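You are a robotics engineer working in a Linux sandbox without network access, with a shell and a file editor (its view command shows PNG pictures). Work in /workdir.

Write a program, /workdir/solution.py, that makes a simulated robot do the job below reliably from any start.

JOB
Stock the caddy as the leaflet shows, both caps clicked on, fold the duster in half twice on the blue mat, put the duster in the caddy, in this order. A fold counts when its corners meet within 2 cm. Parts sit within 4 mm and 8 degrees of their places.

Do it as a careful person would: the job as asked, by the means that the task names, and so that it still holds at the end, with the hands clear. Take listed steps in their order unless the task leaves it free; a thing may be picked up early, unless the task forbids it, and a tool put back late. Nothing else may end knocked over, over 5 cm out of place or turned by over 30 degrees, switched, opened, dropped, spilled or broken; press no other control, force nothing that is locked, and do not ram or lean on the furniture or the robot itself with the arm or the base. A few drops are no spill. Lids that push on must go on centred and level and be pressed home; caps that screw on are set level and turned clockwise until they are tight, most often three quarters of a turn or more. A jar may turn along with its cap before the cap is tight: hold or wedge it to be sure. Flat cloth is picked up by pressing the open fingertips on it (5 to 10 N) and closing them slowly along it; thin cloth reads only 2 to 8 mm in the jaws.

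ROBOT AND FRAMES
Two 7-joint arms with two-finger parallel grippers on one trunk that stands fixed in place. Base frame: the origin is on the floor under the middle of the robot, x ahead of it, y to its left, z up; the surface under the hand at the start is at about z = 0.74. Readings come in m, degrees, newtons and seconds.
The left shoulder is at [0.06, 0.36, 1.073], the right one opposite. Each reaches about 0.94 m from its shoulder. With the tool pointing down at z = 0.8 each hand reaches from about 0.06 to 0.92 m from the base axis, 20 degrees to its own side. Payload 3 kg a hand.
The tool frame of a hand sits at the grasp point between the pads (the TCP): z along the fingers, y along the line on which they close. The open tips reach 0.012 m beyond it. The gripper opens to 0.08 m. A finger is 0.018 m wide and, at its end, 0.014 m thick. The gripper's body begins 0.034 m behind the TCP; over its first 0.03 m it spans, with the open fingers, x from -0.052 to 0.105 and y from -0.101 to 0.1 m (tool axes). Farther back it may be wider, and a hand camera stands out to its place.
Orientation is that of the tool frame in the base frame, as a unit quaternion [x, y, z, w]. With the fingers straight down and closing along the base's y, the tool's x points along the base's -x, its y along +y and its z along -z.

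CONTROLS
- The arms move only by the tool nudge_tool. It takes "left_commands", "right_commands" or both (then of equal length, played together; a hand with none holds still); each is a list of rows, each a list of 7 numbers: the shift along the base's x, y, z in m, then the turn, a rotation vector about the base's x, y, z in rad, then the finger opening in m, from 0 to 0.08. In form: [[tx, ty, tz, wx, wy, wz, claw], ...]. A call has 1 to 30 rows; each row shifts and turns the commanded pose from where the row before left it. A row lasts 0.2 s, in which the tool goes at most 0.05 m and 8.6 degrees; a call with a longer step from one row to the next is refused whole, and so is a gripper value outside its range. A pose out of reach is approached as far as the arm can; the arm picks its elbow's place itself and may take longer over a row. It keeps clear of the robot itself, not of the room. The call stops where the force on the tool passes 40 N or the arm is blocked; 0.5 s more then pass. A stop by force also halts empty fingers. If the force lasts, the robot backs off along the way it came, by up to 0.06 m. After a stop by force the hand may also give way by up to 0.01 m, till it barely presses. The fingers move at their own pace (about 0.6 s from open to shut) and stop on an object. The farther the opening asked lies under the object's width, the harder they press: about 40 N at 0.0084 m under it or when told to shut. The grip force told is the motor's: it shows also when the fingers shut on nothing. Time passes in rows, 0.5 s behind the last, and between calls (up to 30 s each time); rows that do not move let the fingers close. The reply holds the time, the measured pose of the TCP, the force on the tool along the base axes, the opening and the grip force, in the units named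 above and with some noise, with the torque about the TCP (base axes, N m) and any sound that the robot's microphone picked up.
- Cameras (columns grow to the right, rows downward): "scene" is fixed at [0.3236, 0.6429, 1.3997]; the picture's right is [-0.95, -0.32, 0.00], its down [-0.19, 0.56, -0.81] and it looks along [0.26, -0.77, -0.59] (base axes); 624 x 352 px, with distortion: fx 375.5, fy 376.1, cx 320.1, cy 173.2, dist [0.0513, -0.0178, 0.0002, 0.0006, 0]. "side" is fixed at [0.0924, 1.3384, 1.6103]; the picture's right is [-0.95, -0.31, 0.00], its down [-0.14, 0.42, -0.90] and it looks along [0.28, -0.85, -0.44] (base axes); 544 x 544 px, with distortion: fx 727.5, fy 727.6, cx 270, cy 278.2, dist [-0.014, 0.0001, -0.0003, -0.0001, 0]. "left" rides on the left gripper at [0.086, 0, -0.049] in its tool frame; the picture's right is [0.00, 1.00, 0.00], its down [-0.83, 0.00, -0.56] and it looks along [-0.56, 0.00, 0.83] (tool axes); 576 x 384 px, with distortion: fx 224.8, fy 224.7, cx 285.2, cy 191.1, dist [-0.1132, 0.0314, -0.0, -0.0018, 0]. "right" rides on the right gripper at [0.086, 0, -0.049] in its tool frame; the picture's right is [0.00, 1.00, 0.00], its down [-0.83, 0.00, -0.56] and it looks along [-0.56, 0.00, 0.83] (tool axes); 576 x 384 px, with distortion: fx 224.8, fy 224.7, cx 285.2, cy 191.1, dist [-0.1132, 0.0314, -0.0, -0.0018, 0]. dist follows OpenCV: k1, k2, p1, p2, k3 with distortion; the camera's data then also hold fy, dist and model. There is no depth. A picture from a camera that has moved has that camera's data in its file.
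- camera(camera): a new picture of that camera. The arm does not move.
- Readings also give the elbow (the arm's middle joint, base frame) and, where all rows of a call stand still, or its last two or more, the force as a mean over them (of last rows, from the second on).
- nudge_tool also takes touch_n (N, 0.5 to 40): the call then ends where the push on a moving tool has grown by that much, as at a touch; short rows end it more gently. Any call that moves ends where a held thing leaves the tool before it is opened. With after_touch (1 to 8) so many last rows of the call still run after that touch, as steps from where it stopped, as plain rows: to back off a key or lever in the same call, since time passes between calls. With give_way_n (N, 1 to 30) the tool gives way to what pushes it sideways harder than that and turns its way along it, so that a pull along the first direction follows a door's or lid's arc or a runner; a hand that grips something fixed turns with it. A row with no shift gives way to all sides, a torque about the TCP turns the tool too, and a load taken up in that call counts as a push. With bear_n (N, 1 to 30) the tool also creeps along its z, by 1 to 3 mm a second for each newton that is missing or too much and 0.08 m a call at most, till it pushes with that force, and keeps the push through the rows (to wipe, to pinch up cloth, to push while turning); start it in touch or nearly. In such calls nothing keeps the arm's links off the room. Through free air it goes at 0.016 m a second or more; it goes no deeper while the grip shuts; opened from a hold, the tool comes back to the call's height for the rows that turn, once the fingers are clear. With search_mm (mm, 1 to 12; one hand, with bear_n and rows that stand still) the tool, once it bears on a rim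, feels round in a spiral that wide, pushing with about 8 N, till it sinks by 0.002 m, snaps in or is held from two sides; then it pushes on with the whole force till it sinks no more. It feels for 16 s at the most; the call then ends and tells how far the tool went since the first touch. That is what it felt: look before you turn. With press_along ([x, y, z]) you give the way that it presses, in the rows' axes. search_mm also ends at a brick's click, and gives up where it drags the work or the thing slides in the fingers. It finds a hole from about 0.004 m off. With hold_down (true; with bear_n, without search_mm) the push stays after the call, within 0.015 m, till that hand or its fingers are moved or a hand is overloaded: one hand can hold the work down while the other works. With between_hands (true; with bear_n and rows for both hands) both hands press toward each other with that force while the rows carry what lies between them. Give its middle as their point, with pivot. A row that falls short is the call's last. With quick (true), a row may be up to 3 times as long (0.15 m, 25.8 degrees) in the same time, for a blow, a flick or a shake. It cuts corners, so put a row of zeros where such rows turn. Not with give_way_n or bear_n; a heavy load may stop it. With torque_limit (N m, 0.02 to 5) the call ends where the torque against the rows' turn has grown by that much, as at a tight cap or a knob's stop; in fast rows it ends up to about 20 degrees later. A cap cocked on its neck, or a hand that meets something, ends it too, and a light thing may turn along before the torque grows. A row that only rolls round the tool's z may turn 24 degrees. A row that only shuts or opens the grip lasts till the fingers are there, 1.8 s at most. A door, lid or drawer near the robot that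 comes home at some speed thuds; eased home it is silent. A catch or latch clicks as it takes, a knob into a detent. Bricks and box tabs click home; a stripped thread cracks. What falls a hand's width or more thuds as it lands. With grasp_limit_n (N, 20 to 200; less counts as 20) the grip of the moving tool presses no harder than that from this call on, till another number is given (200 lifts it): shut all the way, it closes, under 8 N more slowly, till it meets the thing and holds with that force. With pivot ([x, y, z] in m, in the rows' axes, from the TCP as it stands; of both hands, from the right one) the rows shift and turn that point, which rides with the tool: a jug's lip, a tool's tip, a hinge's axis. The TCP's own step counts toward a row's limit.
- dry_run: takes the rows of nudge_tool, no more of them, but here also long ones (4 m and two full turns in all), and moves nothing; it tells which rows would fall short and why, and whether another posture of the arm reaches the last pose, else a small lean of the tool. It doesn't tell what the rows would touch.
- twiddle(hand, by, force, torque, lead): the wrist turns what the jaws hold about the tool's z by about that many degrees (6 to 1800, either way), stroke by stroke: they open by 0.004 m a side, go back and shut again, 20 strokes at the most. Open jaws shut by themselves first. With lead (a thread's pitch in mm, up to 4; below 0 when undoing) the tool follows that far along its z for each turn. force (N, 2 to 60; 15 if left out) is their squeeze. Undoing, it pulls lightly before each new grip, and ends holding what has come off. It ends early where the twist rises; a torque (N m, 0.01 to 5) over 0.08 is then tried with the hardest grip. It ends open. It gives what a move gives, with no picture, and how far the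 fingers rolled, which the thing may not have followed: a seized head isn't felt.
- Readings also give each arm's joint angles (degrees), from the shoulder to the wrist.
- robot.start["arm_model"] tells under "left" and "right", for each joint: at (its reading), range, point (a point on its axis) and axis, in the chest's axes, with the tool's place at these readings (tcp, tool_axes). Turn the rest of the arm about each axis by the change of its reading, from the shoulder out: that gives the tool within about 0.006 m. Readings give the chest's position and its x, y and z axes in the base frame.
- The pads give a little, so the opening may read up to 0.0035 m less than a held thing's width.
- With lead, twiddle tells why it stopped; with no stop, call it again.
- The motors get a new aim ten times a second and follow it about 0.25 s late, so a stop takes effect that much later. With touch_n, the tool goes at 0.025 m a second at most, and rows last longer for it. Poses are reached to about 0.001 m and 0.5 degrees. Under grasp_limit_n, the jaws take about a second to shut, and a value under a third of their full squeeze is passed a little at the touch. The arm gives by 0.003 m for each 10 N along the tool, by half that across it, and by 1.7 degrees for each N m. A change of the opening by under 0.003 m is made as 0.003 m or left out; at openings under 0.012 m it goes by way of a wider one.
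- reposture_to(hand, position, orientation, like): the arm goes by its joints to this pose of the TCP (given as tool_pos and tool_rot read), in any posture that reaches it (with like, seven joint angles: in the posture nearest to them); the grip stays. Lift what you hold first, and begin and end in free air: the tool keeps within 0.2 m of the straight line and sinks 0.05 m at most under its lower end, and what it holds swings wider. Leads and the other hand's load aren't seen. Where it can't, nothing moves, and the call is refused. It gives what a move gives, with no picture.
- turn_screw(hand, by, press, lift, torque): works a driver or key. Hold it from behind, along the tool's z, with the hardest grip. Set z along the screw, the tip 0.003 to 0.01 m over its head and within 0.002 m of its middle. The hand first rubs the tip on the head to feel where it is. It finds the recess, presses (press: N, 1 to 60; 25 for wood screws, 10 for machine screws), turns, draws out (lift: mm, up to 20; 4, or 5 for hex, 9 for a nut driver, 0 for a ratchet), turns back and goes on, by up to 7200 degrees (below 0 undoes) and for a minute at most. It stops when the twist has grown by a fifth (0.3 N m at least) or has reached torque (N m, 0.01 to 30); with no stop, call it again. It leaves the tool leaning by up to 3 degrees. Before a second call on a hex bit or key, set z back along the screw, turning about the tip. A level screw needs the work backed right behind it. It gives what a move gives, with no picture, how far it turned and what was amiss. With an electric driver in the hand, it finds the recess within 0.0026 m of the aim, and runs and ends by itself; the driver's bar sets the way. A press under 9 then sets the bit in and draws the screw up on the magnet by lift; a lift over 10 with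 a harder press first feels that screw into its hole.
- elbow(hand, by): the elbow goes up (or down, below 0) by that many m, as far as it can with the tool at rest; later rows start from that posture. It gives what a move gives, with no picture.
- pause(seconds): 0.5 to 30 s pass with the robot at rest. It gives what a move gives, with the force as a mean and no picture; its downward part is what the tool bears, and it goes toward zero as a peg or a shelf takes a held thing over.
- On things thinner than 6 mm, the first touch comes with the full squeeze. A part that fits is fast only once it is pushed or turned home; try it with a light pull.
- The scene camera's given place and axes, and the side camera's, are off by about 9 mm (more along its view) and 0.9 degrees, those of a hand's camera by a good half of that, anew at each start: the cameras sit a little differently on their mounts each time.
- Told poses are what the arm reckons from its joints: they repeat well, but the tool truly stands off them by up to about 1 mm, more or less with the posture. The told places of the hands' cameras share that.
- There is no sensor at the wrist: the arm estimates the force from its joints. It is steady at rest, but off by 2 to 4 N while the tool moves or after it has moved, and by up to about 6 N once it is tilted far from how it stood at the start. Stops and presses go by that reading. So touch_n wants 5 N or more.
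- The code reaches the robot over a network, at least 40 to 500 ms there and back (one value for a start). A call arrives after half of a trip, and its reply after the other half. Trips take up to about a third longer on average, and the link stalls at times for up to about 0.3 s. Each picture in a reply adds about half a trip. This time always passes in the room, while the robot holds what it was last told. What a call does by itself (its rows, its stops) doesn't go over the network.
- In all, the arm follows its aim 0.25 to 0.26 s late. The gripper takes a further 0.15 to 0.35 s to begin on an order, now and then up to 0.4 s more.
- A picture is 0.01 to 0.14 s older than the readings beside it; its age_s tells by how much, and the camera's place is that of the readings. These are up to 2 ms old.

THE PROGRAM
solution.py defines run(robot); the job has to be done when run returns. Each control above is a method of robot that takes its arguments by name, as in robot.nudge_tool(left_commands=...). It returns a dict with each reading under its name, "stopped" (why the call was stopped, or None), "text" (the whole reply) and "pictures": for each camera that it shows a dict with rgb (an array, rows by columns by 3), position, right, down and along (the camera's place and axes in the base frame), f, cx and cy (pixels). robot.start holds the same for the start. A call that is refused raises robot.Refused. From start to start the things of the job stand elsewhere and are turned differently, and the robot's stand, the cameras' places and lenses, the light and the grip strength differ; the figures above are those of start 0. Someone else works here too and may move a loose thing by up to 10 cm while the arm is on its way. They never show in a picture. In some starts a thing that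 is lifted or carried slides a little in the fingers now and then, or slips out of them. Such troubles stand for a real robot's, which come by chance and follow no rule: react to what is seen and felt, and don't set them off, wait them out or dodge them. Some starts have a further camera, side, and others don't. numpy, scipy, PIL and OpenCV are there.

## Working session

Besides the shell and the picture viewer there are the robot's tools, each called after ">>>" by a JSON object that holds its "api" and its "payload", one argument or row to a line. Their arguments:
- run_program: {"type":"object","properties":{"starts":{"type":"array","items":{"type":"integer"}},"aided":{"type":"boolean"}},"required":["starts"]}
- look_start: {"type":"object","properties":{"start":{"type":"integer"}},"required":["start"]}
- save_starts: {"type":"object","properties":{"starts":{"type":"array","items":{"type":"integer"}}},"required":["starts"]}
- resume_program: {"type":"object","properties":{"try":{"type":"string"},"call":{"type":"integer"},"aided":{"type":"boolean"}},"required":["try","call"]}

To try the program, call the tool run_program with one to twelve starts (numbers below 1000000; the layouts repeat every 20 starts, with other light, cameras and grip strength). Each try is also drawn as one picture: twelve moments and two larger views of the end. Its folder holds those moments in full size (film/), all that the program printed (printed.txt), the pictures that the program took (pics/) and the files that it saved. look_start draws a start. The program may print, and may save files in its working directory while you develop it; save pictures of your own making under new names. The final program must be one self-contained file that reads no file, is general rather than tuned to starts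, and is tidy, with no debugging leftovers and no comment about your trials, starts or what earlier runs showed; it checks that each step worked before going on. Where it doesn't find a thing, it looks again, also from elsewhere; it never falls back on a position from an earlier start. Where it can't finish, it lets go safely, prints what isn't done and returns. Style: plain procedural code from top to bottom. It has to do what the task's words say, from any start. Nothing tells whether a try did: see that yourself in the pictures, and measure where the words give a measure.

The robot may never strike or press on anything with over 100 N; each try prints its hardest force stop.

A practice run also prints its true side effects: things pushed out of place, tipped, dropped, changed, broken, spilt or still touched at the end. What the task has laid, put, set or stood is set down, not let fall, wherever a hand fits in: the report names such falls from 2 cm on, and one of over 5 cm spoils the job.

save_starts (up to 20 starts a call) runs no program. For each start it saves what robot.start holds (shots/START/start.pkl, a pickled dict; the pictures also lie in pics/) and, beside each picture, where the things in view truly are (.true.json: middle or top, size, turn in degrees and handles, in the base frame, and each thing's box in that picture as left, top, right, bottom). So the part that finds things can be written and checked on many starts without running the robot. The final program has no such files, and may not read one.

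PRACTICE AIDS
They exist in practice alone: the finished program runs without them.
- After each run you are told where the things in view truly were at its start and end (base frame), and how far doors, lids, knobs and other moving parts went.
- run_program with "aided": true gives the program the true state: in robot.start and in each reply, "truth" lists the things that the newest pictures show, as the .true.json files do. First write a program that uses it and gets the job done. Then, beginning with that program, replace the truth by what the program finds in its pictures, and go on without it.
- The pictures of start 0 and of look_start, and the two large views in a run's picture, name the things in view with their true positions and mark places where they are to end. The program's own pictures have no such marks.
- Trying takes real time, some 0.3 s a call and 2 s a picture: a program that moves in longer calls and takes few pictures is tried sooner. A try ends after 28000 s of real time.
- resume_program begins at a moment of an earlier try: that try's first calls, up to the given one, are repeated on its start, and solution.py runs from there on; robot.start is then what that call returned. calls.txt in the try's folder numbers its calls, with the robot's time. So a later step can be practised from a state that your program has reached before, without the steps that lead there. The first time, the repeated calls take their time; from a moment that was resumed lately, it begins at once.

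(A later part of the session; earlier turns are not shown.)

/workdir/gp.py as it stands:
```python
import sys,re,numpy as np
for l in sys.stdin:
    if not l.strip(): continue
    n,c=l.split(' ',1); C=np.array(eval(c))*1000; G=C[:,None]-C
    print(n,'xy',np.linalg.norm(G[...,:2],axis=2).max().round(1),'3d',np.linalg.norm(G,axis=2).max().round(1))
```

>>> {"api": "run_program", "payload": {
  "starts": [510,511,512,513,514,515,516,517,518,519]
}}

```text
start 510: the program ran to its end; ended at 689 s after 292 calls; force stops 0; side effects: none; picture: runs/087_start510/film.png
truly, at the start (base frame, m): screen spray middle [0.81, -0.245, 0.788], turned 131.0 degrees; swab tube middle [0.861, -0.35, 0.775], turned -166.0 degrees; dusting brush middle [0.53, -0.099, 0.777], turned -66.0 degrees; key cleaner middle [0.77, -0.356, 0.78], turned -123.0 degrees; spray cap middle [0.778, -0.185, 0.753], turned -50.0 degrees; tube cap middle [0.596, -0.171, 0.748], turned 161.0 degrees; duster middle [0.604, -0.04, 0.76], its own corners [[0.568, -0.051, 0.741], [0.624, -0.114, 0.741], [0.566, -0.116, 0.792], [0.665, 0.08, 0.742]], 25% lying open; blue mat top [0.797, -0.158, 0.74], turned -90.0 degrees; caddy top [0.632, -0.313, 0.744], turned 173.0 degrees; caddy middle [0.628, -0.345, 0.752], turned 173.0 degrees; keyboard middle [0.34, -0.708, 1.044], turned 180.0 degrees
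truly, at the end (base frame, m): screen spray middle [0.684, -0.444, 0.792], turned 115.0 degrees; swab tube middle [0.633, -0.438, 0.779], turned 148.0 degrees; dusting brush middle [0.588, -0.432, 0.781], turned -50.0 degrees; key cleaner middle [0.547, -0.427, 0.784], turned -124.0 degrees; spray cap middle [0.684, -0.444, 0.831], turned -47.0 degrees; tube cap middle [0.633, -0.438, 0.815], turned 29.0 degrees; duster middle [0.637, -0.312, 0.749], its own corners [[0.709, -0.256, 0.747], [0.71, -0.263, 0.756], [0.724, -0.269, 0.751], [0.708, -0.255, 0.748]], 27% lying open; blue mat top [0.797, -0.158, 0.74], turned -90.0 degrees; caddy top [0.632, -0.313, 0.744], turned 173.0 degrees; caddy middle [0.629, -0.345, 0.752], turned 173.0 degrees; postal box right lid wing middle [0.54, 0.394, 0.741], turned to 0.0 degrees (shut 90.0, open 0.0); postal box right back ear middle [0.53, 0.5, 0.741], turned to 0.0 degrees (shut 90.0, open 0.0); postal box lid middle [0.652, 0.397, 0.741], turned to 0.0 degrees (shut 90.0, open 0.0); postal box back wall middle [0.652, 0.499, 0.741], turned to -0.0 degrees (shut 90.0, open 0.0); postal box lid flap middle [0.652, 0.3, 0.741], turned to 0.0 degrees (shut 90.0, open 0.0); postal box right side middle [0.53, 0.607, 0.741], turned to 0.0 degrees (shut 90.0, open 0.0)
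truly, parts that move: postal box right lid wing turns from 90 (shut) to 0 (open) degrees: 0 at the start, 0 to 0 on the way, 0 at the end; postal box right back ear turns from 90 (shut) to 0 (open) degrees: 0 at the start, 0 to 0 on the way, 0 at the end; postal box lid flap turns from 90 (shut) to 0 (open) degrees: 0 at the start, 0 to 0 on the way, 0 at the end; postal box lid turns from 90 (shut) to 0 (open) degrees: 0 at the start, 0 to 0 on the way, 0 at the end; tool box lid turns from 0 (shut) to 105 (open) degrees: -0 at the start, -0 to -0 on the way, -0 at the end; postal box back wall turns from 90 (shut) to 0 (open) degrees: -0 at the start, -0 to -0 on the way, -0 at the end; postal box right side turns from 90 (shut) to 0 (open) degrees: 0 at the start, 0 to 0 on the way, 0 at the end; postal box left lid wing turns from 90 (shut) to 0 (open) degrees: 0 at the start, 0 to 0 on the way, 0 at the end

start 511: the program ran to its end; ended at 808 s after 311 calls; force stops 1, the hardest at 40 N; side effects: none; picture: runs/087_start511/film.png
truly, at the start (base frame, m): screen spray middle [0.737, -0.382, 0.788], turned 149.0 degrees; swab tube middle [0.5, -0.222, 0.775], turned 146.0 degrees; dusting brush middle [0.561, -0.242, 0.777], turned -60.0 degrees; key cleaner middle [0.438, -0.23, 0.78], turned -52.0 degrees; spray cap middle [0.357, -0.205, 0.753], turned 171.0 degrees; tube cap middle [0.45, -0.145, 0.748], turned 136.0 degrees; duster middle [0.385, -0.012, 0.762], its own corners [[0.339, -0.019, 0.741], [0.392, -0.098, 0.741], [0.33, -0.057, 0.783], [0.477, 0.069, 0.743]], 19% lying open; blue mat top [0.547, -0.157, 0.74], turned -90.0 degrees; caddy top [0.342, -0.386, 0.744], turned -90.0 degrees; caddy leaflet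 middle [0.746, -0.123, 0.873], turned -90.0 degrees; caddy middle [0.374, -0.386, 0.752], turned -90.0 degrees; keyboard middle [0.09, -0.708, 1.044], turned -180.0 degrees; postal box lid flap middle [0.402, 0.3, 0.741], turned to 0.0 degrees (shut 90.0, open 0.0)
truly, at the end (base frame, m): screen spray middle [0.467, -0.318, 0.792], turned 148.0 degrees; swab tube middle [0.467, -0.37, 0.779], turned 166.0 degrees; dusting brush middle [0.467, -0.417, 0.781], turned -179.0 degrees; key cleaner middle [0.467, -0.458, 0.784], turned -63.0 degrees; spray cap middle [0.467, -0.318, 0.831], turned 151.0 degrees; tube cap middle [0.467, -0.37, 0.815], turned 87.0 degrees; duster middle [0.331, -0.384, 0.748], its own corners [[0.259, -0.327, 0.752], [0.262, -0.329, 0.745], [0.26, -0.326, 0.746], [0.258, -0.323, 0.75]], 26% lying open; blue mat top [0.547, -0.157, 0.74], turned -90.0 degrees; caddy top [0.342, -0.385, 0.744], turned -90.0 degrees; caddy middle [0.374, -0.385, 0.752], turned -90.0 degrees; postal box lid middle [0.402, 0.397, 0.741], turned to 0.0 degrees (shut 90.0, open 0.0); postal box left lid wing middle [0.514, 0.394, 0.741], turned to 0.0 degrees (shut 90.0, open 0.0); postal box back wall middle [0.402, 0.499, 0.741], turned to -0.0 degrees (shut 90.0, open 0.0); postal box left back ear middle [0.524, 0.5, 0.741], turned to 0.0 degrees (shut 90.0, open 0.0); postal box lid flap middle [0.402, 0.3, 0.741], turned to 0.0 degrees (shut 90.0, open 0.0); postal box right lid wing middle [0.29, 0.394, 0.741], turned to 0.0 degrees (shut 90.0, open 0.0)
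truly, parts that move: postal box lid flap turns from 90 (shut) to 0 (open) degrees: 0 at the start, 0 to 0 on the way, 0 at the end; postal box lid turns from 90 (shut) to 0 (open) degrees: 0 at the start, 0 to 0 on the way, 0 at the end; postal box left lid wing turns from 90 (shut) to 0 (open) degrees: 0 at the start, 0 to 0 on the way, 0 at the end; postal box right lid wing turns from 90 (shut) to 0 (open) degrees: 0 at the start, 0 to 0 on the way, 0 at the end; postal box left back ear turns from 90 (shut) to 0 (open) degrees: 0 at the start, 0 to 0 on the way, 0 at the end; postal box back wall turns from 90 (shut) to 0 (open) degrees: -0 at the start, -0 to -0 on the way, -0 at the end; postal box right back ear turns from 90 (shut) to 0 (open) degrees: 0 at the start, 0 to 0 on the way, 0 at the end

start 512: the program ran to its end; ended at 2016 s after 790 calls; force stops 0; side effects: none; picture: runs/087_start512/film.png
truly, at the start (base frame, m): screen spray middle [0.782, -0.19, 0.788], turned 114.0 degrees; swab tube middle [0.744, -0.261, 0.775], turned 0.0 degrees; dusting brush middle [0.618, -0.209, 0.777], turned -145.0 degrees; key cleaner middle [0.692, -0.209, 0.78], turned -97.0 degrees; spray cap middle [0.57, -0.254, 0.753], turned 174.0 degrees; tube cap middle [0.556, -0.19, 0.748], turned 156.0 degrees; duster middle [0.58, -0.037, 0.766], its own corners [[0.546, -0.063, 0.741], [0.614, -0.098, 0.741], [0.587, -0.127, 0.741], [0.601, 0.038, 0.741]], 16% lying open; blue mat top [0.747, -0.157, 0.74], turned -90.0 degrees; caddy top [0.542, -0.386, 0.744], turned -90.0 degrees; caddy middle [0.574, -0.386, 0.752], turned -90.0 degrees; postal box lid flap middle [0.602, 0.3, 0.741], turned to 0.0 degrees (shut 90.0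, open 0.0); keyboard middle [0.29, -0.708, 1.044], turned -180.0 degrees; postal box lid middle [0.602, 0.397, 0.741], turned to 0.0 degrees (shut 90.0, open 0.0); postal box left lid wing middle [0.714, 0.394, 0.741], turned to 0.0 degrees (shut 90.0, open 0.0); postal box right lid wing middle [0.49, 0.394, 0.741], turned to 0.0 degrees (shut 90.0, open 0.0)
truly, at the end (base frame, m): screen spray middle [0.666, -0.319, 0.792], turned 112.0 degrees; swab tube middle [0.666, -0.369, 0.779], turned 141.0 degrees; dusting brush middle [0.666, -0.415, 0.781], turned -22.0 degrees; key cleaner middle [0.667, -0.458, 0.784], turned -59.0 degrees; spray cap middle [0.666, -0.319, 0.831], turned -178.0 degrees; tube cap middle [0.666, -0.369, 0.815], turned -163.0 degrees; duster middle [0.535, -0.369, 0.749], its own corners [[0.469, -0.31, 0.763], [0.467, -0.308, 0.748], [0.465, -0.305, 0.75], [0.466, -0.312, 0.753]], 26% lying open; blue mat top [0.747, -0.157, 0.74], turned -90.0 degrees; caddy top [0.542, -0.385, 0.744], turned -90.0 degrees; caddy middle [0.574, -0.385, 0.752], turned -90.0 degrees; postal box right lid wing middle [0.49, 0.394, 0.741], turned to 0.0 degrees (shut 90.0, open 0.0); postal box right back ear middle [0.48, 0.5, 0.741], turned to 0.0 degrees (shut 90.0, open 0.0); postal box lid middle [0.602, 0.397, 0.741], turned to 0.0 degrees (shut 90.0, open 0.0); postal box back wall middle [0.602, 0.499, 0.741], turned to -0.0 degrees (shut 90.0, open 0.0); postal box lid flap middle [0.602, 0.3, 0.741], turned to 0.0 degrees (shut 90.0, open 0.0); postal box middle [0.602, 0.607, 0.741], turned -180.0 degrees
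truly, parts that move: postal box lid flap turns from 90 (shut) to 0 (open) degrees: 0 at the start, 0 to 0 on the way, 0 at the end; postal box lid turns from 90 (shut) to 0 (open) degrees: 0 at the start, 0 to 0 on the way, 0 at the end; postal box left lid wing turns from 90 (shut) to 0 (open) degrees: 0 at the start, 0 to 0 on the way, 0 at the end; postal box right lid wing turns from 90 (shut) to 0 (open) degrees: 0 at the start, 0 to 0 on the way, 0 at the end; postal box right back ear turns from 90 (shut) to 0 (open) degrees: 0 at the start, 0 to 0 on the way, 0 at the end; postal box back wall turns from 90 (shut) to 0 (open) degrees: -0 at the start, -0 to -0 on the way, -0 at the end; postal box right side turns from 90 (shut) to 0 (open) degrees: 0 at the start, 0 to 0 on the way, 0 at the end; postal box left back ear turns from 90 (shut) to 0 (open) degrees: 0 at the start, 0 to 0 on the way, 0 at the end

start 513: the program ran to its end; ended at 1184 s after 509 calls; force stops 0; side effects: none; picture: runs/087_start513/film.png
truly, at the start (base frame, m): screen spray middle [0.81, -0.144, 0.788], turned -19.0 degrees; swab tube middle [0.864, -0.22, 0.775], turned -90.0 degrees; dusting brush middle [0.678, -0.231, 0.777], turned 40.0 degrees; key cleaner middle [0.825, -0.323, 0.78], turned -90.0 degrees; spray cap middle [0.745, -0.296, 0.753], turned -104.0 degrees; tube cap middle [0.551, -0.259, 0.748], turned 80.0 degrees; duster middle [0.664, 0.009, 0.759], its own corners [[0.63, -0.017, 0.741], [0.711, -0.041, 0.741], [0.657, -0.063, 0.778], [0.684, 0.063, 0.744]], 19% lying open; blue mat top [0.797, -0.207, 0.74], turned -90.0 degrees; caddy top [0.592, -0.436, 0.744], turned -90.0 degrees; postal box lid flap middle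 [0.652, 0.25, 0.741], turned to 0.0 degrees (shut 90.0, open 0.0); postal box lid middle [0.652, 0.347, 0.741], turned to 0.0 degrees (shut 90.0, open 0.0); keyboard middle [0.34, -0.758, 1.044], turned -180.0 degrees; caddy middle [0.624, -0.436, 0.752], turned -90.0 degrees; postal box left lid wing middle [0.764, 0.344, 0.741], turned to 0.0 degrees (shut 90.0, open 0.0); postal box right lid wing middle [0.54, 0.344, 0.741], turned to 0.0 degrees (shut 90.0, open 0.0); postal box back wall middle [0.652, 0.449, 0.741], turned to -0.0 degrees (shut 90.0, open 0.0)
truly, at the end (base frame, m): screen spray middle [0.716, -0.369, 0.792], turned -27.0 degrees; swab tube middle [0.716, -0.42, 0.779], turned 23.0 degrees; dusting brush middle [0.717, -0.466, 0.781], turned 43.0 degrees; key cleaner middle [0.717, -0.506, 0.784], turned -82.0 degrees; spray cap middle [0.716, -0.369, 0.831], turned -113.0 degrees; tube cap middle [0.716, -0.42, 0.815], turned 101.0 degrees; duster middle [0.594, -0.428, 0.749], its own corners [[0.543, -0.35, 0.746], [0.544, -0.353, 0.753], [0.542, -0.349, 0.756], [0.541, -0.36, 0.763]], 26% lying open; blue mat top [0.797, -0.207, 0.74], turned -90.0 degrees; caddy top [0.592, -0.435, 0.744], turned -90.0 degrees; caddy middle [0.624, -0.435, 0.752], turned -90.0 degrees; postal box right lid wing middle [0.54, 0.344, 0.741], turned to 0.0 degrees (shut 90.0, open 0.0); postal box right back ear middle [0.53, 0.45, 0.741], turned to 0.0 degrees (shut 90.0, open 0.0); postal box lid middle [0.652, 0.347, 0.741], turned to 0.0 degrees (shut 90.0, open 0.0); postal box back wall middle [0.652, 0.449, 0.741], turned to -0.0 degrees (shut 90.0, open 0.0); postal box lid flap middle [0.652, 0.25, 0.741], turned to 0.0 degrees (shut 90.0,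 open 0.0); postal box right side middle [0.53, 0.557, 0.741], turned to 0.0 degrees (shut 90.0, open 0.0)
truly, parts that move: postal box lid flap turns from 90 (shut) to 0 (open) degrees: 0 at the start, 0 to 0 on the way, 0 at the end; postal box lid turns from 90 (shut) to 0 (open) degrees: 0 at the start, 0 to 0 on the way, 0 at the end; postal box left lid wing turns from 90 (shut) to 0 (open) degrees: 0 at the start, 0 to 0 on the way, 0 at the end; postal box right lid wing turns from 90 (shut) to 0 (open) degrees: 0 at the start, 0 to 0 on the way, 0 at the end; postal box back wall turns from 90 (shut) to 0 (open) degrees: -0 at the start, -0 to -0 on the way, -0 at the end; postal box right back ear turns from 90 (shut) to 0 (open) degrees: 0 at the start, 0 to 0 on the way, 0 at the end; postal box right side turns from 90 (shut) to 0 (open) degrees: 0 at the start, 0 to 0 on the way, 0 at the end; postal box left back ear turns from 90 (shut) to 0 (open) degrees: 0 at the start, 0 to 0 on the way, 0 at the end

start 514: the program ran to its end; ended at 541 s after 247 calls; force stops 0; side effects: none; picture: runs/087_start514/film.png
truly, at the start (base frame, m): screen spray middle [0.88, -0.48, 0.788], turned -41.0 degrees; swab tube middle [0.788, -0.363, 0.775], turned 90.0 degrees; dusting brush middle [0.678, -0.148, 0.777], turned -46.0 degrees; key cleaner middle [0.766, -0.324, 0.78], turned -81.0 degrees; spray cap middle [0.728, -0.246, 0.753], turned -173.0 degrees; tube cap middle [0.643, -0.257, 0.748], turned 23.0 degrees; duster middle [0.658, -0.018, 0.756], its own corners [[0.614, -0.026, 0.741], [0.667, -0.084, 0.741], [0.71, -0.117, 0.744], [0.706, 0.099, 0.743]], 31% lying open; blue mat top [0.747, -0.208, 0.74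], turned -90.0 degrees; caddy top [0.538, -0.447, 0.744], turned -84.0 degrees; caddy middle [0.57, -0.444, 0.752], turned -84.0 degrees; postal box lid flap middle [0.602, 0.25, 0.741], turned to 0.0 degrees (shut 90.0, open 0.0); postal box right lid wing middle [0.49, 0.344, 0.741], turned to 0.0 degrees (shut 90.0, open 0.0); postal box lid middle [0.602, 0.347, 0.741], turned to 0.0 degrees (shut 90.0, open 0.0); keyboard middle [0.29, -0.758, 1.044], turned 180.0 degrees; postal box left lid wing middle [0.714, 0.344, 0.741], turned to 0.0 degrees (shut 90.0, open 0.0)
truly, at the end (base frame, m): screen spray middle [0.654, -0.368, 0.792], turned -41.0 degrees; swab tube middle [0.661, -0.418, 0.779], turned 84.0 degrees; dusting brush middle [0.665, -0.464, 0.781], turned -29.0 degrees; key cleaner middle [0.669, -0.506, 0.784], turned -83.0 degrees; spray cap middle [0.654, -0.368, 0.831], turned 135.0 degrees; tube cap middle [0.661, -0.418, 0.815], turned 32.0 degrees; duster middle [0.534, -0.451, 0.748], its own corners [[0.464, -0.39, 0.746], [0.459, -0.393, 0.746], [0.458, -0.395, 0.754], [0.467, -0.393, 0.745]], 27% lying open; blue mat top [0.747, -0.208, 0.74], turned -90.0 degrees; caddy top [0.538, -0.447, 0.744], turned -84.0 degrees; caddy middle [0.57, -0.444, 0.752], turned -84.0 degrees; postal box right lid wing middle [0.49, 0.344, 0.741], turned to 0.0 degrees (shut 90.0, open 0.0); postal box right back ear middle [0.48, 0.45, 0.741], turned to 0.0 degrees (shut 90.0, open 0.0); postal box lid middle [0.602, 0.347, 0.741], turned to 0.0 degrees (shut 90.0, open 0.0); postal box back wall middle [0.602, 0.449, 0.741], turned to -0.0 degrees (shut 90.0, open 0.0); postal box lid flap middle [0.602, 0.25, 0.741], turned to 0.0 degrees (shut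 90.0, open 0.0); postal box right side middle [0.48, 0.557, 0.741], turned to 0.0 degrees (shut 90.0, open 0.0)
truly, parts that move: postal box lid flap turns from 90 (shut) to 0 (open) degrees: 0 at the start, 0 to 0 on the way, 0 at the end; postal box right lid wing turns from 90 (shut) to 0 (open) degrees: 0 at the start, 0 to 0 on the way, 0 at the end; postal box lid turns from 90 (shut) to 0 (open) degrees: 0 at the start, 0 to 0 on the way, 0 at the end; postal box left lid wing turns from 90 (shut) to 0 (open) degrees: 0 at the start, 0 to 0 on the way, 0 at the end; postal box right back ear turns from 90 (shut) to 0 (open) degrees: 0 at the start, 0 to 0 on the way, 0 at the end; postal box back wall turns from 90 (shut) to 0 (open) degrees: -0 at the start, -0 to -0 on the way, -0 at the end; postal box right side turns from 90 (shut) to 0 (open) degrees: 0 at the start, 0 to 0 on the way, 0 at the end; postal box left back ear turns from 90 (shut) to 0 (open) degrees: 0 at the start, 0 to 0 on the way, 0 at the end

start 515: the program ran to its end; ended at 620 s after 278 calls; force stops 2, the hardest at 40 N; side effects: none; picture: runs/087_start515/film.png
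truly, at the start (base frame, m): screen spray middle [0.571, -0.144, 0.788], turned -168.0 degrees; swab tube middle [0.734, -0.421, 0.775], turned -102.0 degrees; dusting brush middle [0.667, -0.448, 0.777], turned 36.0 degrees; key cleaner middle [0.526, -0.206, 0.78], turned -101.0 degrees; spray cap middle [0.642, -0.253, 0.753], turned -15.0 degrees; tube cap middle [0.537, -0.251, 0.748], turned -104.0 degrees; duster middle [0.479, 0.048, 0.76], its own corners [[0.435, 0.04, 0.741], [0.498, -0.027, 0.741], [0.445, -0.025, 0.77], [0.533, 0.139, 0.742]], 19% lying open; blue mat top [0.647, -0.157, 0.74], turned -90.0 degrees; caddy top [0.442, -0.386, 0.744], turned -90.0 degrees; keyboard middle [0.19, -0.708, 1.044], turned -180.0 degrees; caddy leaflet middle [0.83, -0.136, 0.873], turned -91.0 degrees; postal box lid flap middle [0.502, 0.3, 0.741], turned to 0.0 degrees (shut 90.0, open 0.0); tool box lid middle [0.17, -0.747, 0.732], turned to -0.0 degrees (shut 0.0, open 105.0)
truly, at the end (base frame, m): screen spray middle [0.566, -0.319, 0.792], turned -176.0 degrees; swab tube middle [0.567, -0.37, 0.779], turned -51.0 degrees; dusting brush middle [0.566, -0.415, 0.781], turned 90.0 degrees; key cleaner middle [0.567, -0.457, 0.784], turned -100.0 degrees; spray cap middle [0.566, -0.319, 0.831], turned -11.0 degrees; tube cap middle [0.567, -0.37, 0.815], turned -91.0 degrees; duster middle [0.439, -0.385, 0.749], its own corners [[0.374, -0.319, 0.754], [0.374, -0.316, 0.754], [0.374, -0.321, 0.747], [0.376, -0.321, 0.745]], 26% lying open; blue mat top [0.647, -0.157, 0.74], turned -90.0 degrees; caddy top [0.442, -0.385, 0.744], turned -90.0 degrees; caddy middle [0.474, -0.385, 0.752], turned -90.0 degrees; postal box lid middle [0.502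, 0.397, 0.741], turned to 0.0 degrees (shut 90.0, open 0.0); postal box right lid wing middle [0.39, 0.394, 0.741], turned to 0.0 degrees (shut 90.0, open 0.0); postal box back wall middle [0.502, 0.499, 0.741], turned to -0.0 degrees (shut 90.0, open 0.0); postal box right back ear middle [0.38, 0.5, 0.741], turned to 0.0 degrees (shut 90.0, open 0.0); postal box lid flap middle [0.502, 0.3, 0.741], turned to 0.0 degrees (shut 90.0, open 0.0); postal box left lid wing middle [0.614, 0.394, 0.741], turned to 0.0 degrees (shut 90.0, open 0.0)
truly, parts that move: postal box lid flap turns from 90 (shut) to 0 (open) degrees: 0 at the start, 0 to 0 on the way, 0 at the end; tool box lid turns from 0 (shut) to 105 (open) degrees: -0 at the start, -0 to -0 on the way, -0 at the end; postal box right lid wing turns from 90 (shut) to 0 (open) degrees: 0 at the start, 0 to 0 on the way, 0 at the end; postal box lid turns from 90 (shut) to 0 (open) degrees: 0 at the start, 0 to 0 on the way, 0 at the end; postal box back wall turns from 90 (shut) to 0 (open) degrees: -0 at the start, -0 to -0 on the way, -0 at the end; postal box left lid wing turns from 90 (shut) to 0 (open) degrees: 0 at the start, 0 to 0 on the way, 0 at the end; postal box right back ear turns from 90 (shut) to 0 (open) degrees: 0 at the start, 0 to 0 on the way, 0 at the end; postal box left back ear turns from 90 (shut) to 0 (open) degrees: 0 at the start, 0 to 0 on the way, 0 at the end

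start 516: the program ran to its end; ended at 1999 s after 790 calls; force stops 52, the hardest at 59 N; side effects: none; picture: runs/087_start516/film.png
truly, at the start (base frame, m): screen spray middle [0.513, -0.295, 0.788], turned -2.0 degrees; swab tube middle [0.77, -0.458, 0.775], turned 111.0 degrees; dusting brush middle [0.805, -0.362, 0.777], turned 169.0 degrees; key cleaner middle [0.81, -0.315, 0.78], turned -90.0 degrees; spray cap middle [0.63, -0.261, 0.753], turned -147.0 degrees; tube cap middle [0.67, -0.211, 0.748], turned 10.0 degrees; duster middle [0.572, -0.108, 0.765], its own corners [[0.529, -0.119, 0.741], [0.587, -0.197, 0.741], [0.541, -0.183, 0.743], [0.59, -0.017, 0.742]], 17% lying open; blue mat top [0.747, -0.207, 0.74], turned -90.0 degrees; caddy top [0.542, -0.436, 0.744], turned -90.0 degrees; keyboard middle [0.29, -0.758, 1.044], turned -180.0 degrees; postal box lid flap middle [0.602, 0.25, 0.741], turned to 0.0 degrees (shut 90.0, open 0.0); caddy middle [0.574, -0.436, 0.752], turned -90.0 degrees; postal box right lid wing middle [0.49, 0.344, 0.741], turned to 0.0 degrees (shut 90.0, open 0.0); postal box lid middle [0.602, 0.347, 0.741], turned to 0.0 degrees (shut 90.0, open 0.0)
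truly, at the end (base frame, m): screen spray middle [0.667, -0.368, 0.792], turned -11.0 degrees; swab tube middle [0.667, -0.42, 0.779], turned 113.0 degrees; dusting brush middle [0.666, -0.466, 0.781], turned -156.0 degrees; key cleaner middle [0.667, -0.507, 0.784], turned -48.0 degrees; spray cap middle [0.667, -0.368, 0.831], turned -151.0 degrees; tube cap middle [0.667, -0.42, 0.815], turned 73.0 degrees; duster middle [0.399, 0.056, 0.675], its own corners [[0.459, 0.093, 0.743], [0.414, 0.047, 0.538], [0.341, -0.059, 0.592], [0.401, 0.025, 0.741]], 19% lying open; blue mat top [0.747, -0.207, 0.74], turned -90.0 degrees; caddy top [0.542, -0.435, 0.744], turned -90.0 degrees; postal box right lid wing middle [0.49, 0.344, 0.741], turned to 0.0 degrees (shut 90.0, open 0.0); postal box right back ear middle [0.48, 0.45, 0.741], turned to 0.0 degrees (shut 90.0, open 0.0); postal box lid middle [0.602, 0.347, 0.741], turned to 0.0 degrees (shut 90.0, open 0.0); postal box back wall middle [0.602, 0.449, 0.741], turned to -0.0 degrees (shut 90.0, open 0.0); postal box lid flap middle [0.602, 0.25, 0.741], turned to 0.0 degrees (shut 90.0, open 0.0); postal box right side middle [0.48, 0.557, 0.741], turned to 0.0 degrees (shut 90.0, open 0.0); postal box middle [0.602, 0.557, 0.741], turned -180.0 degrees
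truly, parts that move: postal box lid flap turns from 90 (shut) to 0 (open) degrees: 0 at the start, 0 to 0 on the way, 0 at the end; postal box right lid wing turns from 90 (shut) to 0 (open) degrees: 0 at the start, 0 to 0 on the way, 0 at the end; postal box lid turns from 90 (shut) to 0 (open) degrees: 0 at the start, 0 to 0 on the way, 0 at the end; postal box back wall turns from 90 (shut) to 0 (open) degrees: -0 at the start, -0 to -0 on the way, -0 at the end; postal box right back ear turns from 90 (shut) to 0 (open) degrees: 0 at the start, 0 to 0 on the way, 0 at the end; postal box right side turns from 90 (shut) to 0 (open) degrees: 0 at the start, 0 to 0 on the way, 0 at the end; postal box left lid wing turns from 90 (shut) to 0 (open) degrees: 0 at the start, 0 to 0 on the way, 0 at the end; postal box left back ear turns from 90 (shut) to 0 (open) degrees: 0 at the start, 0 to 0 on the way, 0 at the end
Stopped: the duster does not lie flat.
Not done: the duster does not lie in the caddy with its corners together.

start 517: the program ran to its end; ended at 1055 s after 419 calls; force stops 0; side effects: none; picture: runs/087_start517/film.png
truly, at the start (base frame, m): screen spray middle [0.651, -0.17, 0.788], turned -22.0 degrees; swab tube middle [0.757, -0.409, 0.775], turned -101.0 degrees; dusting brush middle [0.788, -0.277, 0.777], turned -20.0 degrees; key cleaner middle [0.656, -0.252, 0.78], turned -58.0 degrees; spray cap middle [0.569, -0.129, 0.753], turned -162.0 degrees; tube cap middle [0.547, -0.082, 0.748], turned 89.0 degrees; duster middle [0.557, 0.035, 0.767], its own corners [[0.522, 0.03, 0.741], [0.553, -0.055, 0.741], [0.498, -0.026, 0.741], [0.591, 0.067, 0.747]], 17% lying open; blue mat top [0.747, -0.157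, 0.74], turned -90.0 degrees; caddy top [0.542, -0.386, 0.744], turned -90.0 degrees; caddy middle [0.574, -0.386, 0.752], turned -90.0 degrees; keyboard middle [0.29, -0.708, 1.044], turned -180.0 degrees; postal box lid flap middle [0.602, 0.3, 0.741], turned to 0.0 degrees (shut 90.0, open 0.0)
truly, at the end (base frame, m): screen spray middle [0.667, -0.319, 0.792], turned -26.0 degrees; swab tube middle [0.667, -0.371, 0.779], turned -95.0 degrees; dusting brush middle [0.666, -0.416, 0.781], turned 6.0 degrees; key cleaner middle [0.666, -0.458, 0.784], turned 178.0 degrees; spray cap middle [0.667, -0.319, 0.831], turned -160.0 degrees; tube cap middle [0.667, -0.371, 0.815], turned 83.0 degrees; duster middle [0.541, -0.372, 0.749], its own corners [[0.483, -0.297, 0.758], [0.476, -0.31, 0.753], [0.477, -0.311, 0.745], [0.479, -0.311, 0.753]], 25% lying open; blue mat top [0.747, -0.157, 0.74], turned -90.0 degrees; caddy top [0.542, -0.385, 0.744], turned -90.0 degrees; caddy middle [0.574, -0.385, 0.752], turned -90.0 degrees; postal box right lid wing middle [0.49, 0.394, 0.741], turned to 0.0 degrees (shut 90.0, open 0.0); postal box right back ear middle [0.48, 0.5, 0.741], turned to 0.0 degrees (shut 90.0, open 0.0); postal box lid middle [0.602, 0.397, 0.741], turned to 0.0 degrees (shut 90.0, open 0.0); postal box back wall middle [0.602, 0.499, 0.741], turned to -0.0 degrees (shut 90.0, open 0.0); postal box lid flap middle [0.602, 0.3, 0.741], turned to 0.0 degrees (shut 90.0, open 0.0); postal box middle [0.602, 0.607, 0.741], turned -180.0 degrees
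truly, parts that move: postal box lid flap turns from 90 (shut) to 0 (open) degrees: 0 at the start, 0 to 0 on the way, 0 at the end; postal box right lid wing turns from 90 (shut) to 0 (open) degrees: 0 at the start, 0 to 0 on the way, 0 at the end; postal box right back ear turns from 90 (shut) to 0 (open) degrees: 0 at the start, 0 to 0 on the way, 0 at the end; postal box lid turns from 90 (shut) to 0 (open) degrees: 0 at the start, 0 to 0 on the way, 0 at the end; postal box back wall turns from 90 (shut) to 0 (open) degrees: -0 at the start, -0 to -0 on the way, -0 at the end; postal box left lid wing turns from 90 (shut) to 0 (open) degrees: 0 at the start, 0 to 0 on the way, 0 at the end; postal box right side turns from 90 (shut) to 0 (open) degrees: 0 at the start, 0 to 0 on the way, 0 at the end; postal box left back ear turns from 90 (shut) to 0 (open) degrees: 0 at the start, 0 to 0 on the way, 0 at the end

start 518: the program ran to its end; ended at 616 s after 271 calls; force stops 0; side effects: none; picture: runs/087_start518/film.png
truly, at the start (base frame, m): screen spray middle [0.743, -0.264, 0.788], turned -170.0 degrees; swab tube middle [0.763, -0.449, 0.775], turned -108.0 degrees; dusting brush middle [0.591, -0.168, 0.777], turned -122.0 degrees; key cleaner middle [0.696, -0.284, 0.78], turned -97.0 degrees; spray cap middle [0.721, -0.21, 0.753], turned 160.0 degrees; tube cap middle [0.647, -0.293, 0.748], turned 89.0 degrees; duster middle [0.587, -0.079, 0.761], its own corners [[0.546, -0.099, 0.741], [0.617, -0.145, 0.741], [0.564, -0.131, 0.805], [0.615, 0.044, 0.742]], 21% lying open; blue mat top [0.697, -0.208, 0.74], turned -90.0 degrees; caddy top [0.506, -0.36, 0.744], turned 178.0 degrees; caddy middle [0.504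, -0.392, 0.752], turned 178.0 degrees; postal box lid flap middle [0.552, 0.25, 0.741], turned to 0.0 degrees (shut 90.0, open 0.0)
truly, at the end (base frame, m): screen spray middle [0.568, -0.487, 0.792], turned -170.0 degrees; swab tube middle [0.517, -0.484, 0.779], turned -109.0 degrees; dusting brush middle [0.471, -0.483, 0.781], turned 141.0 degrees; key cleaner middle [0.429, -0.482, 0.784], turned -130.0 degrees; spray cap middle [0.568, -0.487, 0.831], turned 164.0 degrees; tube cap middle [0.517, -0.484, 0.815], turned 45.0 degrees; duster middle [0.51, -0.358, 0.748], its own corners [[0.572, -0.291, 0.747], [0.565, -0.287, 0.749], [0.574, -0.291, 0.752], [0.573, -0.289, 0.749]], 26% lying open; blue mat top [0.697, -0.208, 0.74], turned -90.0 degrees; caddy top [0.506, -0.36, 0.744], turned 178.0 degrees; caddy middle [0.505, -0.392, 0.752], turned 178.0 degrees; postal box right lid wing middle [0.44, 0.344, 0.741], turned to 0.0 degrees (shut 90.0, open 0.0); postal box right back ear middle [0.43, 0.45, 0.741], turned to 0.0 degrees (shut 90.0, open 0.0); postal box lid middle [0.552, 0.347, 0.741], turned to 0.0 degrees (shut 90.0, open 0.0); postal box back wall middle [0.552, 0.449, 0.741], turned to -0.0 degrees (shut 90.0, open 0.0); postal box lid flap middle [0.552, 0.25, 0.741], turned to 0.0 degrees (shut 90.0, open 0.0); postal box right side middle [0.43, 0.557, 0.741], turned to 0.0 degrees (shut 90.0, open 0.0)
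truly, parts that move: postal box lid flap turns from 90 (shut) to 0 (open) degrees: 0 at the start, 0 to 0 on the way, 0 at the end; postal box right lid wing turns from 90 (shut) to 0 (open) degrees: 0 at the start, 0 to 0 on the way, 0 at the end; postal box right back ear turns from 90 (shut) to 0 (open) degrees: 0 at the start, 0 to 0 on the way, 0 at the end; postal box lid turns from 90 (shut) to 0 (open) degrees: 0 at the start, 0 to 0 on the way, 0 at the end; postal box back wall turns from 90 (shut) to 0 (open) degrees: -0 at the start, -0 to -0 on the way, -0 at the end; postal box right side turns from 90 (shut) to 0 (open) degrees: 0 at the start, 0 to 0 on the way, 0 at the end; tool box lid turns from 0 (shut) to 105 (open) degrees: -0 at the start, -0 to -0 on the way, -0 at the end; postal box left lid wing turns from 90 (shut) to 0 (open) degrees: 0 at the start, 0 to 0 on the way, 0 at the end

start 519: the program ran to its end; ended at 684 s after 298 calls; force stops 0; side effects: none; picture: runs/087_start519/film.png
truly, at the start (base frame, m): screen spray middle [0.563, -0.121, 0.788], turned 157.0 degrees; swab tube middle [0.737, -0.403, 0.775], turned 131.0 degrees; dusting brush middle [0.551, -0.184, 0.777], turned -102.0 degrees; key cleaner middle [0.671, -0.267, 0.78], turned -101.0 degrees; spray cap middle [0.671, -0.123, 0.753], turned 158.0 degrees; tube cap middle [0.786, -0.288, 0.748], turned -46.0 degrees; duster middle [0.541, -0.045, 0.762], its own corners [[0.514, -0.042, 0.741], [0.591, -0.117, 0.741], [0.521, -0.105, 0.774], [0.537, 0.067, 0.741]], 22% lying open; blue mat top [0.747, -0.157, 0.74], turned -90.0 degrees; caddy top [0.542, -0.386, 0.744], turned -90.0 degrees; caddy middle [0.574, -0.386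, 0.752], turned -90.0 degrees; postal box lid flap middle [0.602, 0.3, 0.741], turned to 0.0 degrees (shut 90.0, open 0.0); postal box left lid wing middle [0.714, 0.394, 0.741], turned to 0.0 degrees (shut 90.0, open 0.0); keyboard middle [0.29, -0.708, 1.044], turned -180.0 degrees
truly, at the end (base frame, m): screen spray middle [0.667, -0.319, 0.792], turned 150.0 degrees; swab tube middle [0.667, -0.37, 0.779], turned 126.0 degrees; dusting brush middle [0.666, -0.416, 0.781], turned -97.0 degrees; key cleaner middle [0.667, -0.458, 0.784], turned 136.0 degrees; spray cap middle [0.667, -0.319, 0.831], turned 154.0 degrees; tube cap middle [0.667, -0.37, 0.815], turned 67.0 degrees; duster middle [0.543, -0.381, 0.749], its own corners [[0.484, -0.312, 0.758], [0.487, -0.304, 0.746], [0.481, -0.311, 0.746], [0.482, -0.315, 0.745]], 26% lying open; blue mat top [0.747, -0.157, 0.74], turned -90.0 degrees; caddy top [0.542, -0.385, 0.744], turned -90.0 degrees; caddy middle [0.574, -0.385, 0.752], turned -90.0 degrees; postal box right lid wing middle [0.49, 0.394, 0.741], turned to 0.0 degrees (shut 90.0, open 0.0); postal box right back ear middle [0.48, 0.5, 0.741], turned to 0.0 degrees (shut 90.0, open 0.0); postal box lid middle [0.602, 0.397, 0.741], turned to 0.0 degrees (shut 90.0, open 0.0); postal box back wall middle [0.602, 0.499, 0.741], turned to -0.0 degrees (shut 90.0, open 0.0); postal box lid flap middle [0.602, 0.3, 0.741], turned to 0.0 degrees (shut 90.0, open 0.0); postal box middle [0.602, 0.607, 0.741], turned -180.0 degrees
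truly, parts that move: postal box lid flap turns from 90 (shut) to 0 (open) degrees: 0 at the start, 0 to 0 on the way, 0 at the end; postal box left lid wing turns from 90 (shut) to 0 (open) degrees: 0 at the start, 0 to 0 on the way, 0 at the end; postal box right lid wing turns from 90 (shut) to 0 (open) degrees: 0 at the start, 0 to 0 on the way, 0 at the end; postal box lid turns from 90 (shut) to 0 (open) degrees: 0 at the start, 0 to 0 on the way, 0 at the end; postal box right back ear turns from 90 (shut) to 0 (open) degrees: 0 at the start, 0 to 0 on the way, 0 at the end; postal box back wall turns from 90 (shut) to 0 (open) degrees: -0 at the start, -0 to -0 on the way, -0 at the end; postal box right side turns from 90 (shut) to 0 (open) degrees: 0 at the start, 0 to 0 on the way, 0 at the end; postal box left back ear turns from 90 (shut) to 0 (open) degrees: 0 at the start, 0 to 0 on the way, 0 at the end
```

```bash
cd /workdir && python gp.py <<'E'
510 [[0.709, -0.256, 0.747], [0.71, -0.263, 0.756], [0.724, -0.269, 0.751], [0.708, -0.255, 0.748]]
511 [[0.259, -0.327, 0.752], [0.262, -0.329, 0.745], [0.26, -0.326, 0.746], [0.258, -0.323, 0.75]]
512 [[0.469, -0.31, 0.763], [0.467, -0.308, 0.748], [0.465, -0.305, 0.75], [0.466, -0.312, 0.753]]
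513 [[0.543, -0.35, 0.746], [0.544, -0.353, 0.753], [0.542, -0.349, 0.756], [0.541, -0.36, 0.763]]
514 [[0.464, -0.39, 0.746], [0.459, -0.393, 0.746], [0.458, -0.395, 0.754], [0.467, -0.393, 0.745]]
515 [[0.374, -0.319, 0.754], [0.374, -0.316, 0.754], [0.374, -0.321, 0.747], [0.376, -0.321, 0.745]]
517 [[0.483, -0.297, 0.758], [0.476, -0.31, 0.753], [0.477, -0.311, 0.745], [0.479, -0.311, 0.753]]
518 [[0.572, -0.291, 0.747], [0.565, -0.287, 0.749], [0.574, -0.291, 0.752], [0.573, -0.289, 0.749]]
519 [[0.484, -0.312, 0.758], [0.487, -0.304, 0.746], [0.481, -0.311, 0.746], [0.482, -0.315, 0.745]]
E
ls runs/087_start516/pics/*right.png | wc -l
```

```text
510 xy 21.3 3d 21.5
511 xy 7.2 3d 8.8
512 xy 7.1 3d 15.3
513 xy 11.0 3d 19.8
514 xy 9.2 3d 12.9
515 xy 5.4 3d 10.5
517 xy 15.2 3d 20.0
518 xy 9.8 3d 10.3
519 xy 12.1 3d 14.7
76
```

View /workdir/runs/087_start516/film.png

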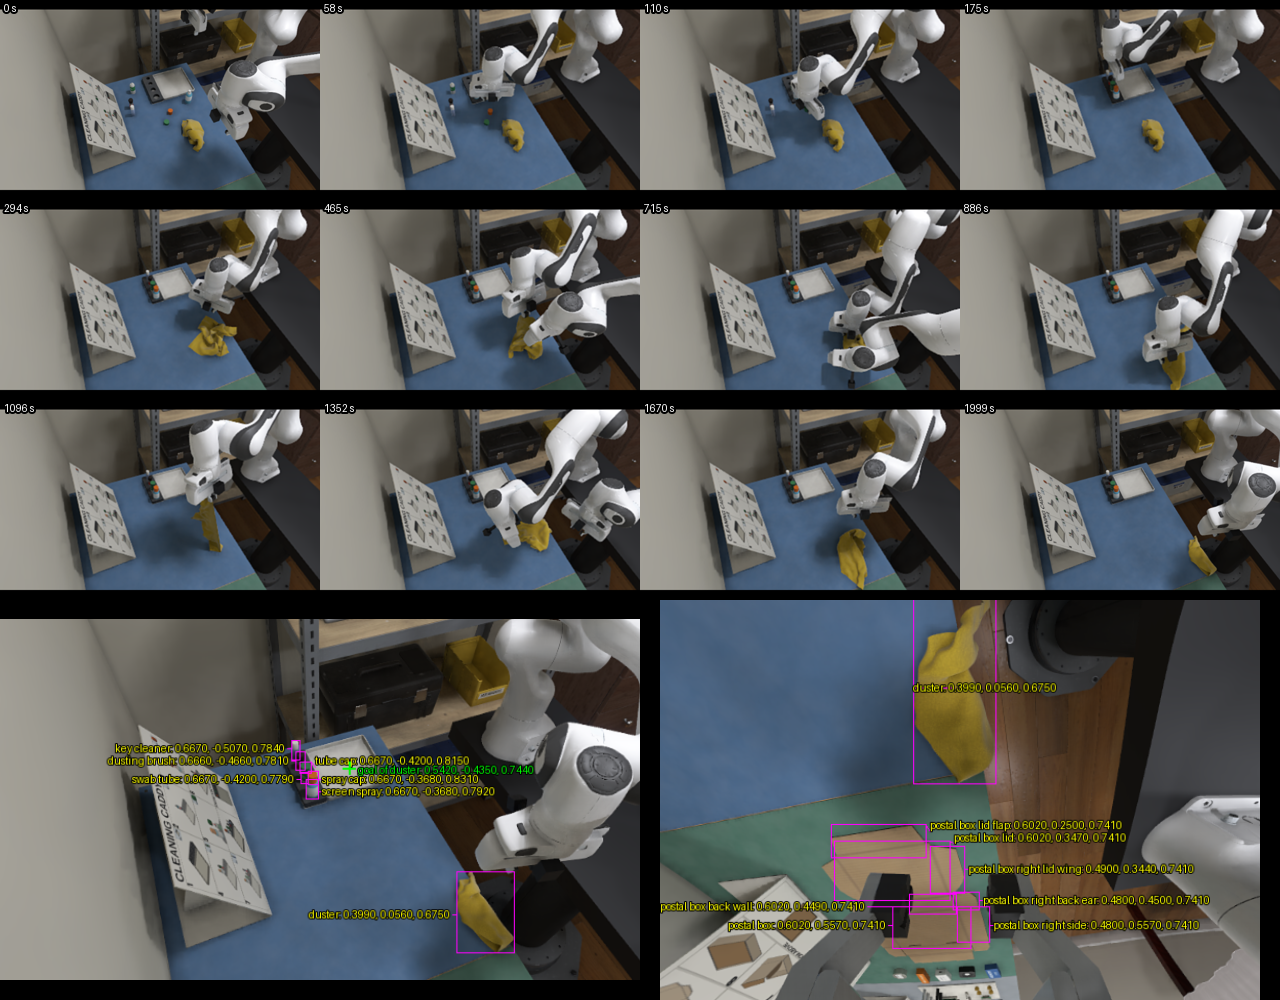

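```bash
cd /workdir && cat ov.py; ls runs/087_start516; grep -v "nudge_tool$\|camera$\|reposture_to$" runs/087_start516/calls.txt | head -5; python ov.py 087_516
```

```text
# ov.py run_start [size] [t0 t1]: overhead crops of the duster from a run's own pictures -> v/a.png
import sys,glob,os,json,cv2,numpy as np, solution as S
d=glob.glob('runs/'+sys.argv[1].replace('_','_start')+'*')[0]; N=int(sys.argv[2]) if len(sys.argv)>2 else 160
t0,t1=map(float,sys.argv[3:5]) if len(sys.argv)>4 else (0,1e9)
ts=[float(l.split()[1]) for l in open(d+'/calls.txt') if l.split()[-1]=='camera']
fs=sorted((f for f in glob.glob(d+'/pics/*.png') if not os.path.basename(f).startswith('000')),key=lambda f:int(os.path.basename(f).split('_')[0]))
ts=ts[len(ts)-len(fs):]; ims=[]
for t,f in zip(ts,fs):
    j=json.load(open(f[:-3]+'json'))
    if not t0<=t<=t1 or 'right' not in f or j['position'][2]<1.04 or j['along'][2]>-.97 or t<60: continue
    v={'place':np.array(j['position']),'axes':np.array([j['right'],j['down'],j['along']]),'lens':np.array([[j['f'],0,j['cx']],[0,j['fy'],j['cy']],[0,0,1]]),'dist':np.array(j['dist'])}
    c=v['place']; s=np.linspace(-.2,.2,N); X=np.stack(np.broadcast_arrays(c[0]-s[:,None],c[1]-s[None,:],.742),-1)
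    im=cv2.remap(cv2.imread(f),S.project(v,X).astype(np.float32),None,cv2.INTER_CUBIC); im=np.clip(im*(225/np.percentile(im,98)),0,255).astype(np.uint8)
    cv2.putText(im,'%d'%t,(2,12),0,.45,(255,255,255)); ims.append(im)
n=min(1440//N,len(ims))
while len(ims)%n: ims.append(ims[0]*0)
cv2.imwrite('v/a.png',np.vstack([np.hstack(ims[i:i+n]) for i in range(0,len(ims),n)]))
calls.txt
film
film.png
pics
printed.txt
solution.py
```

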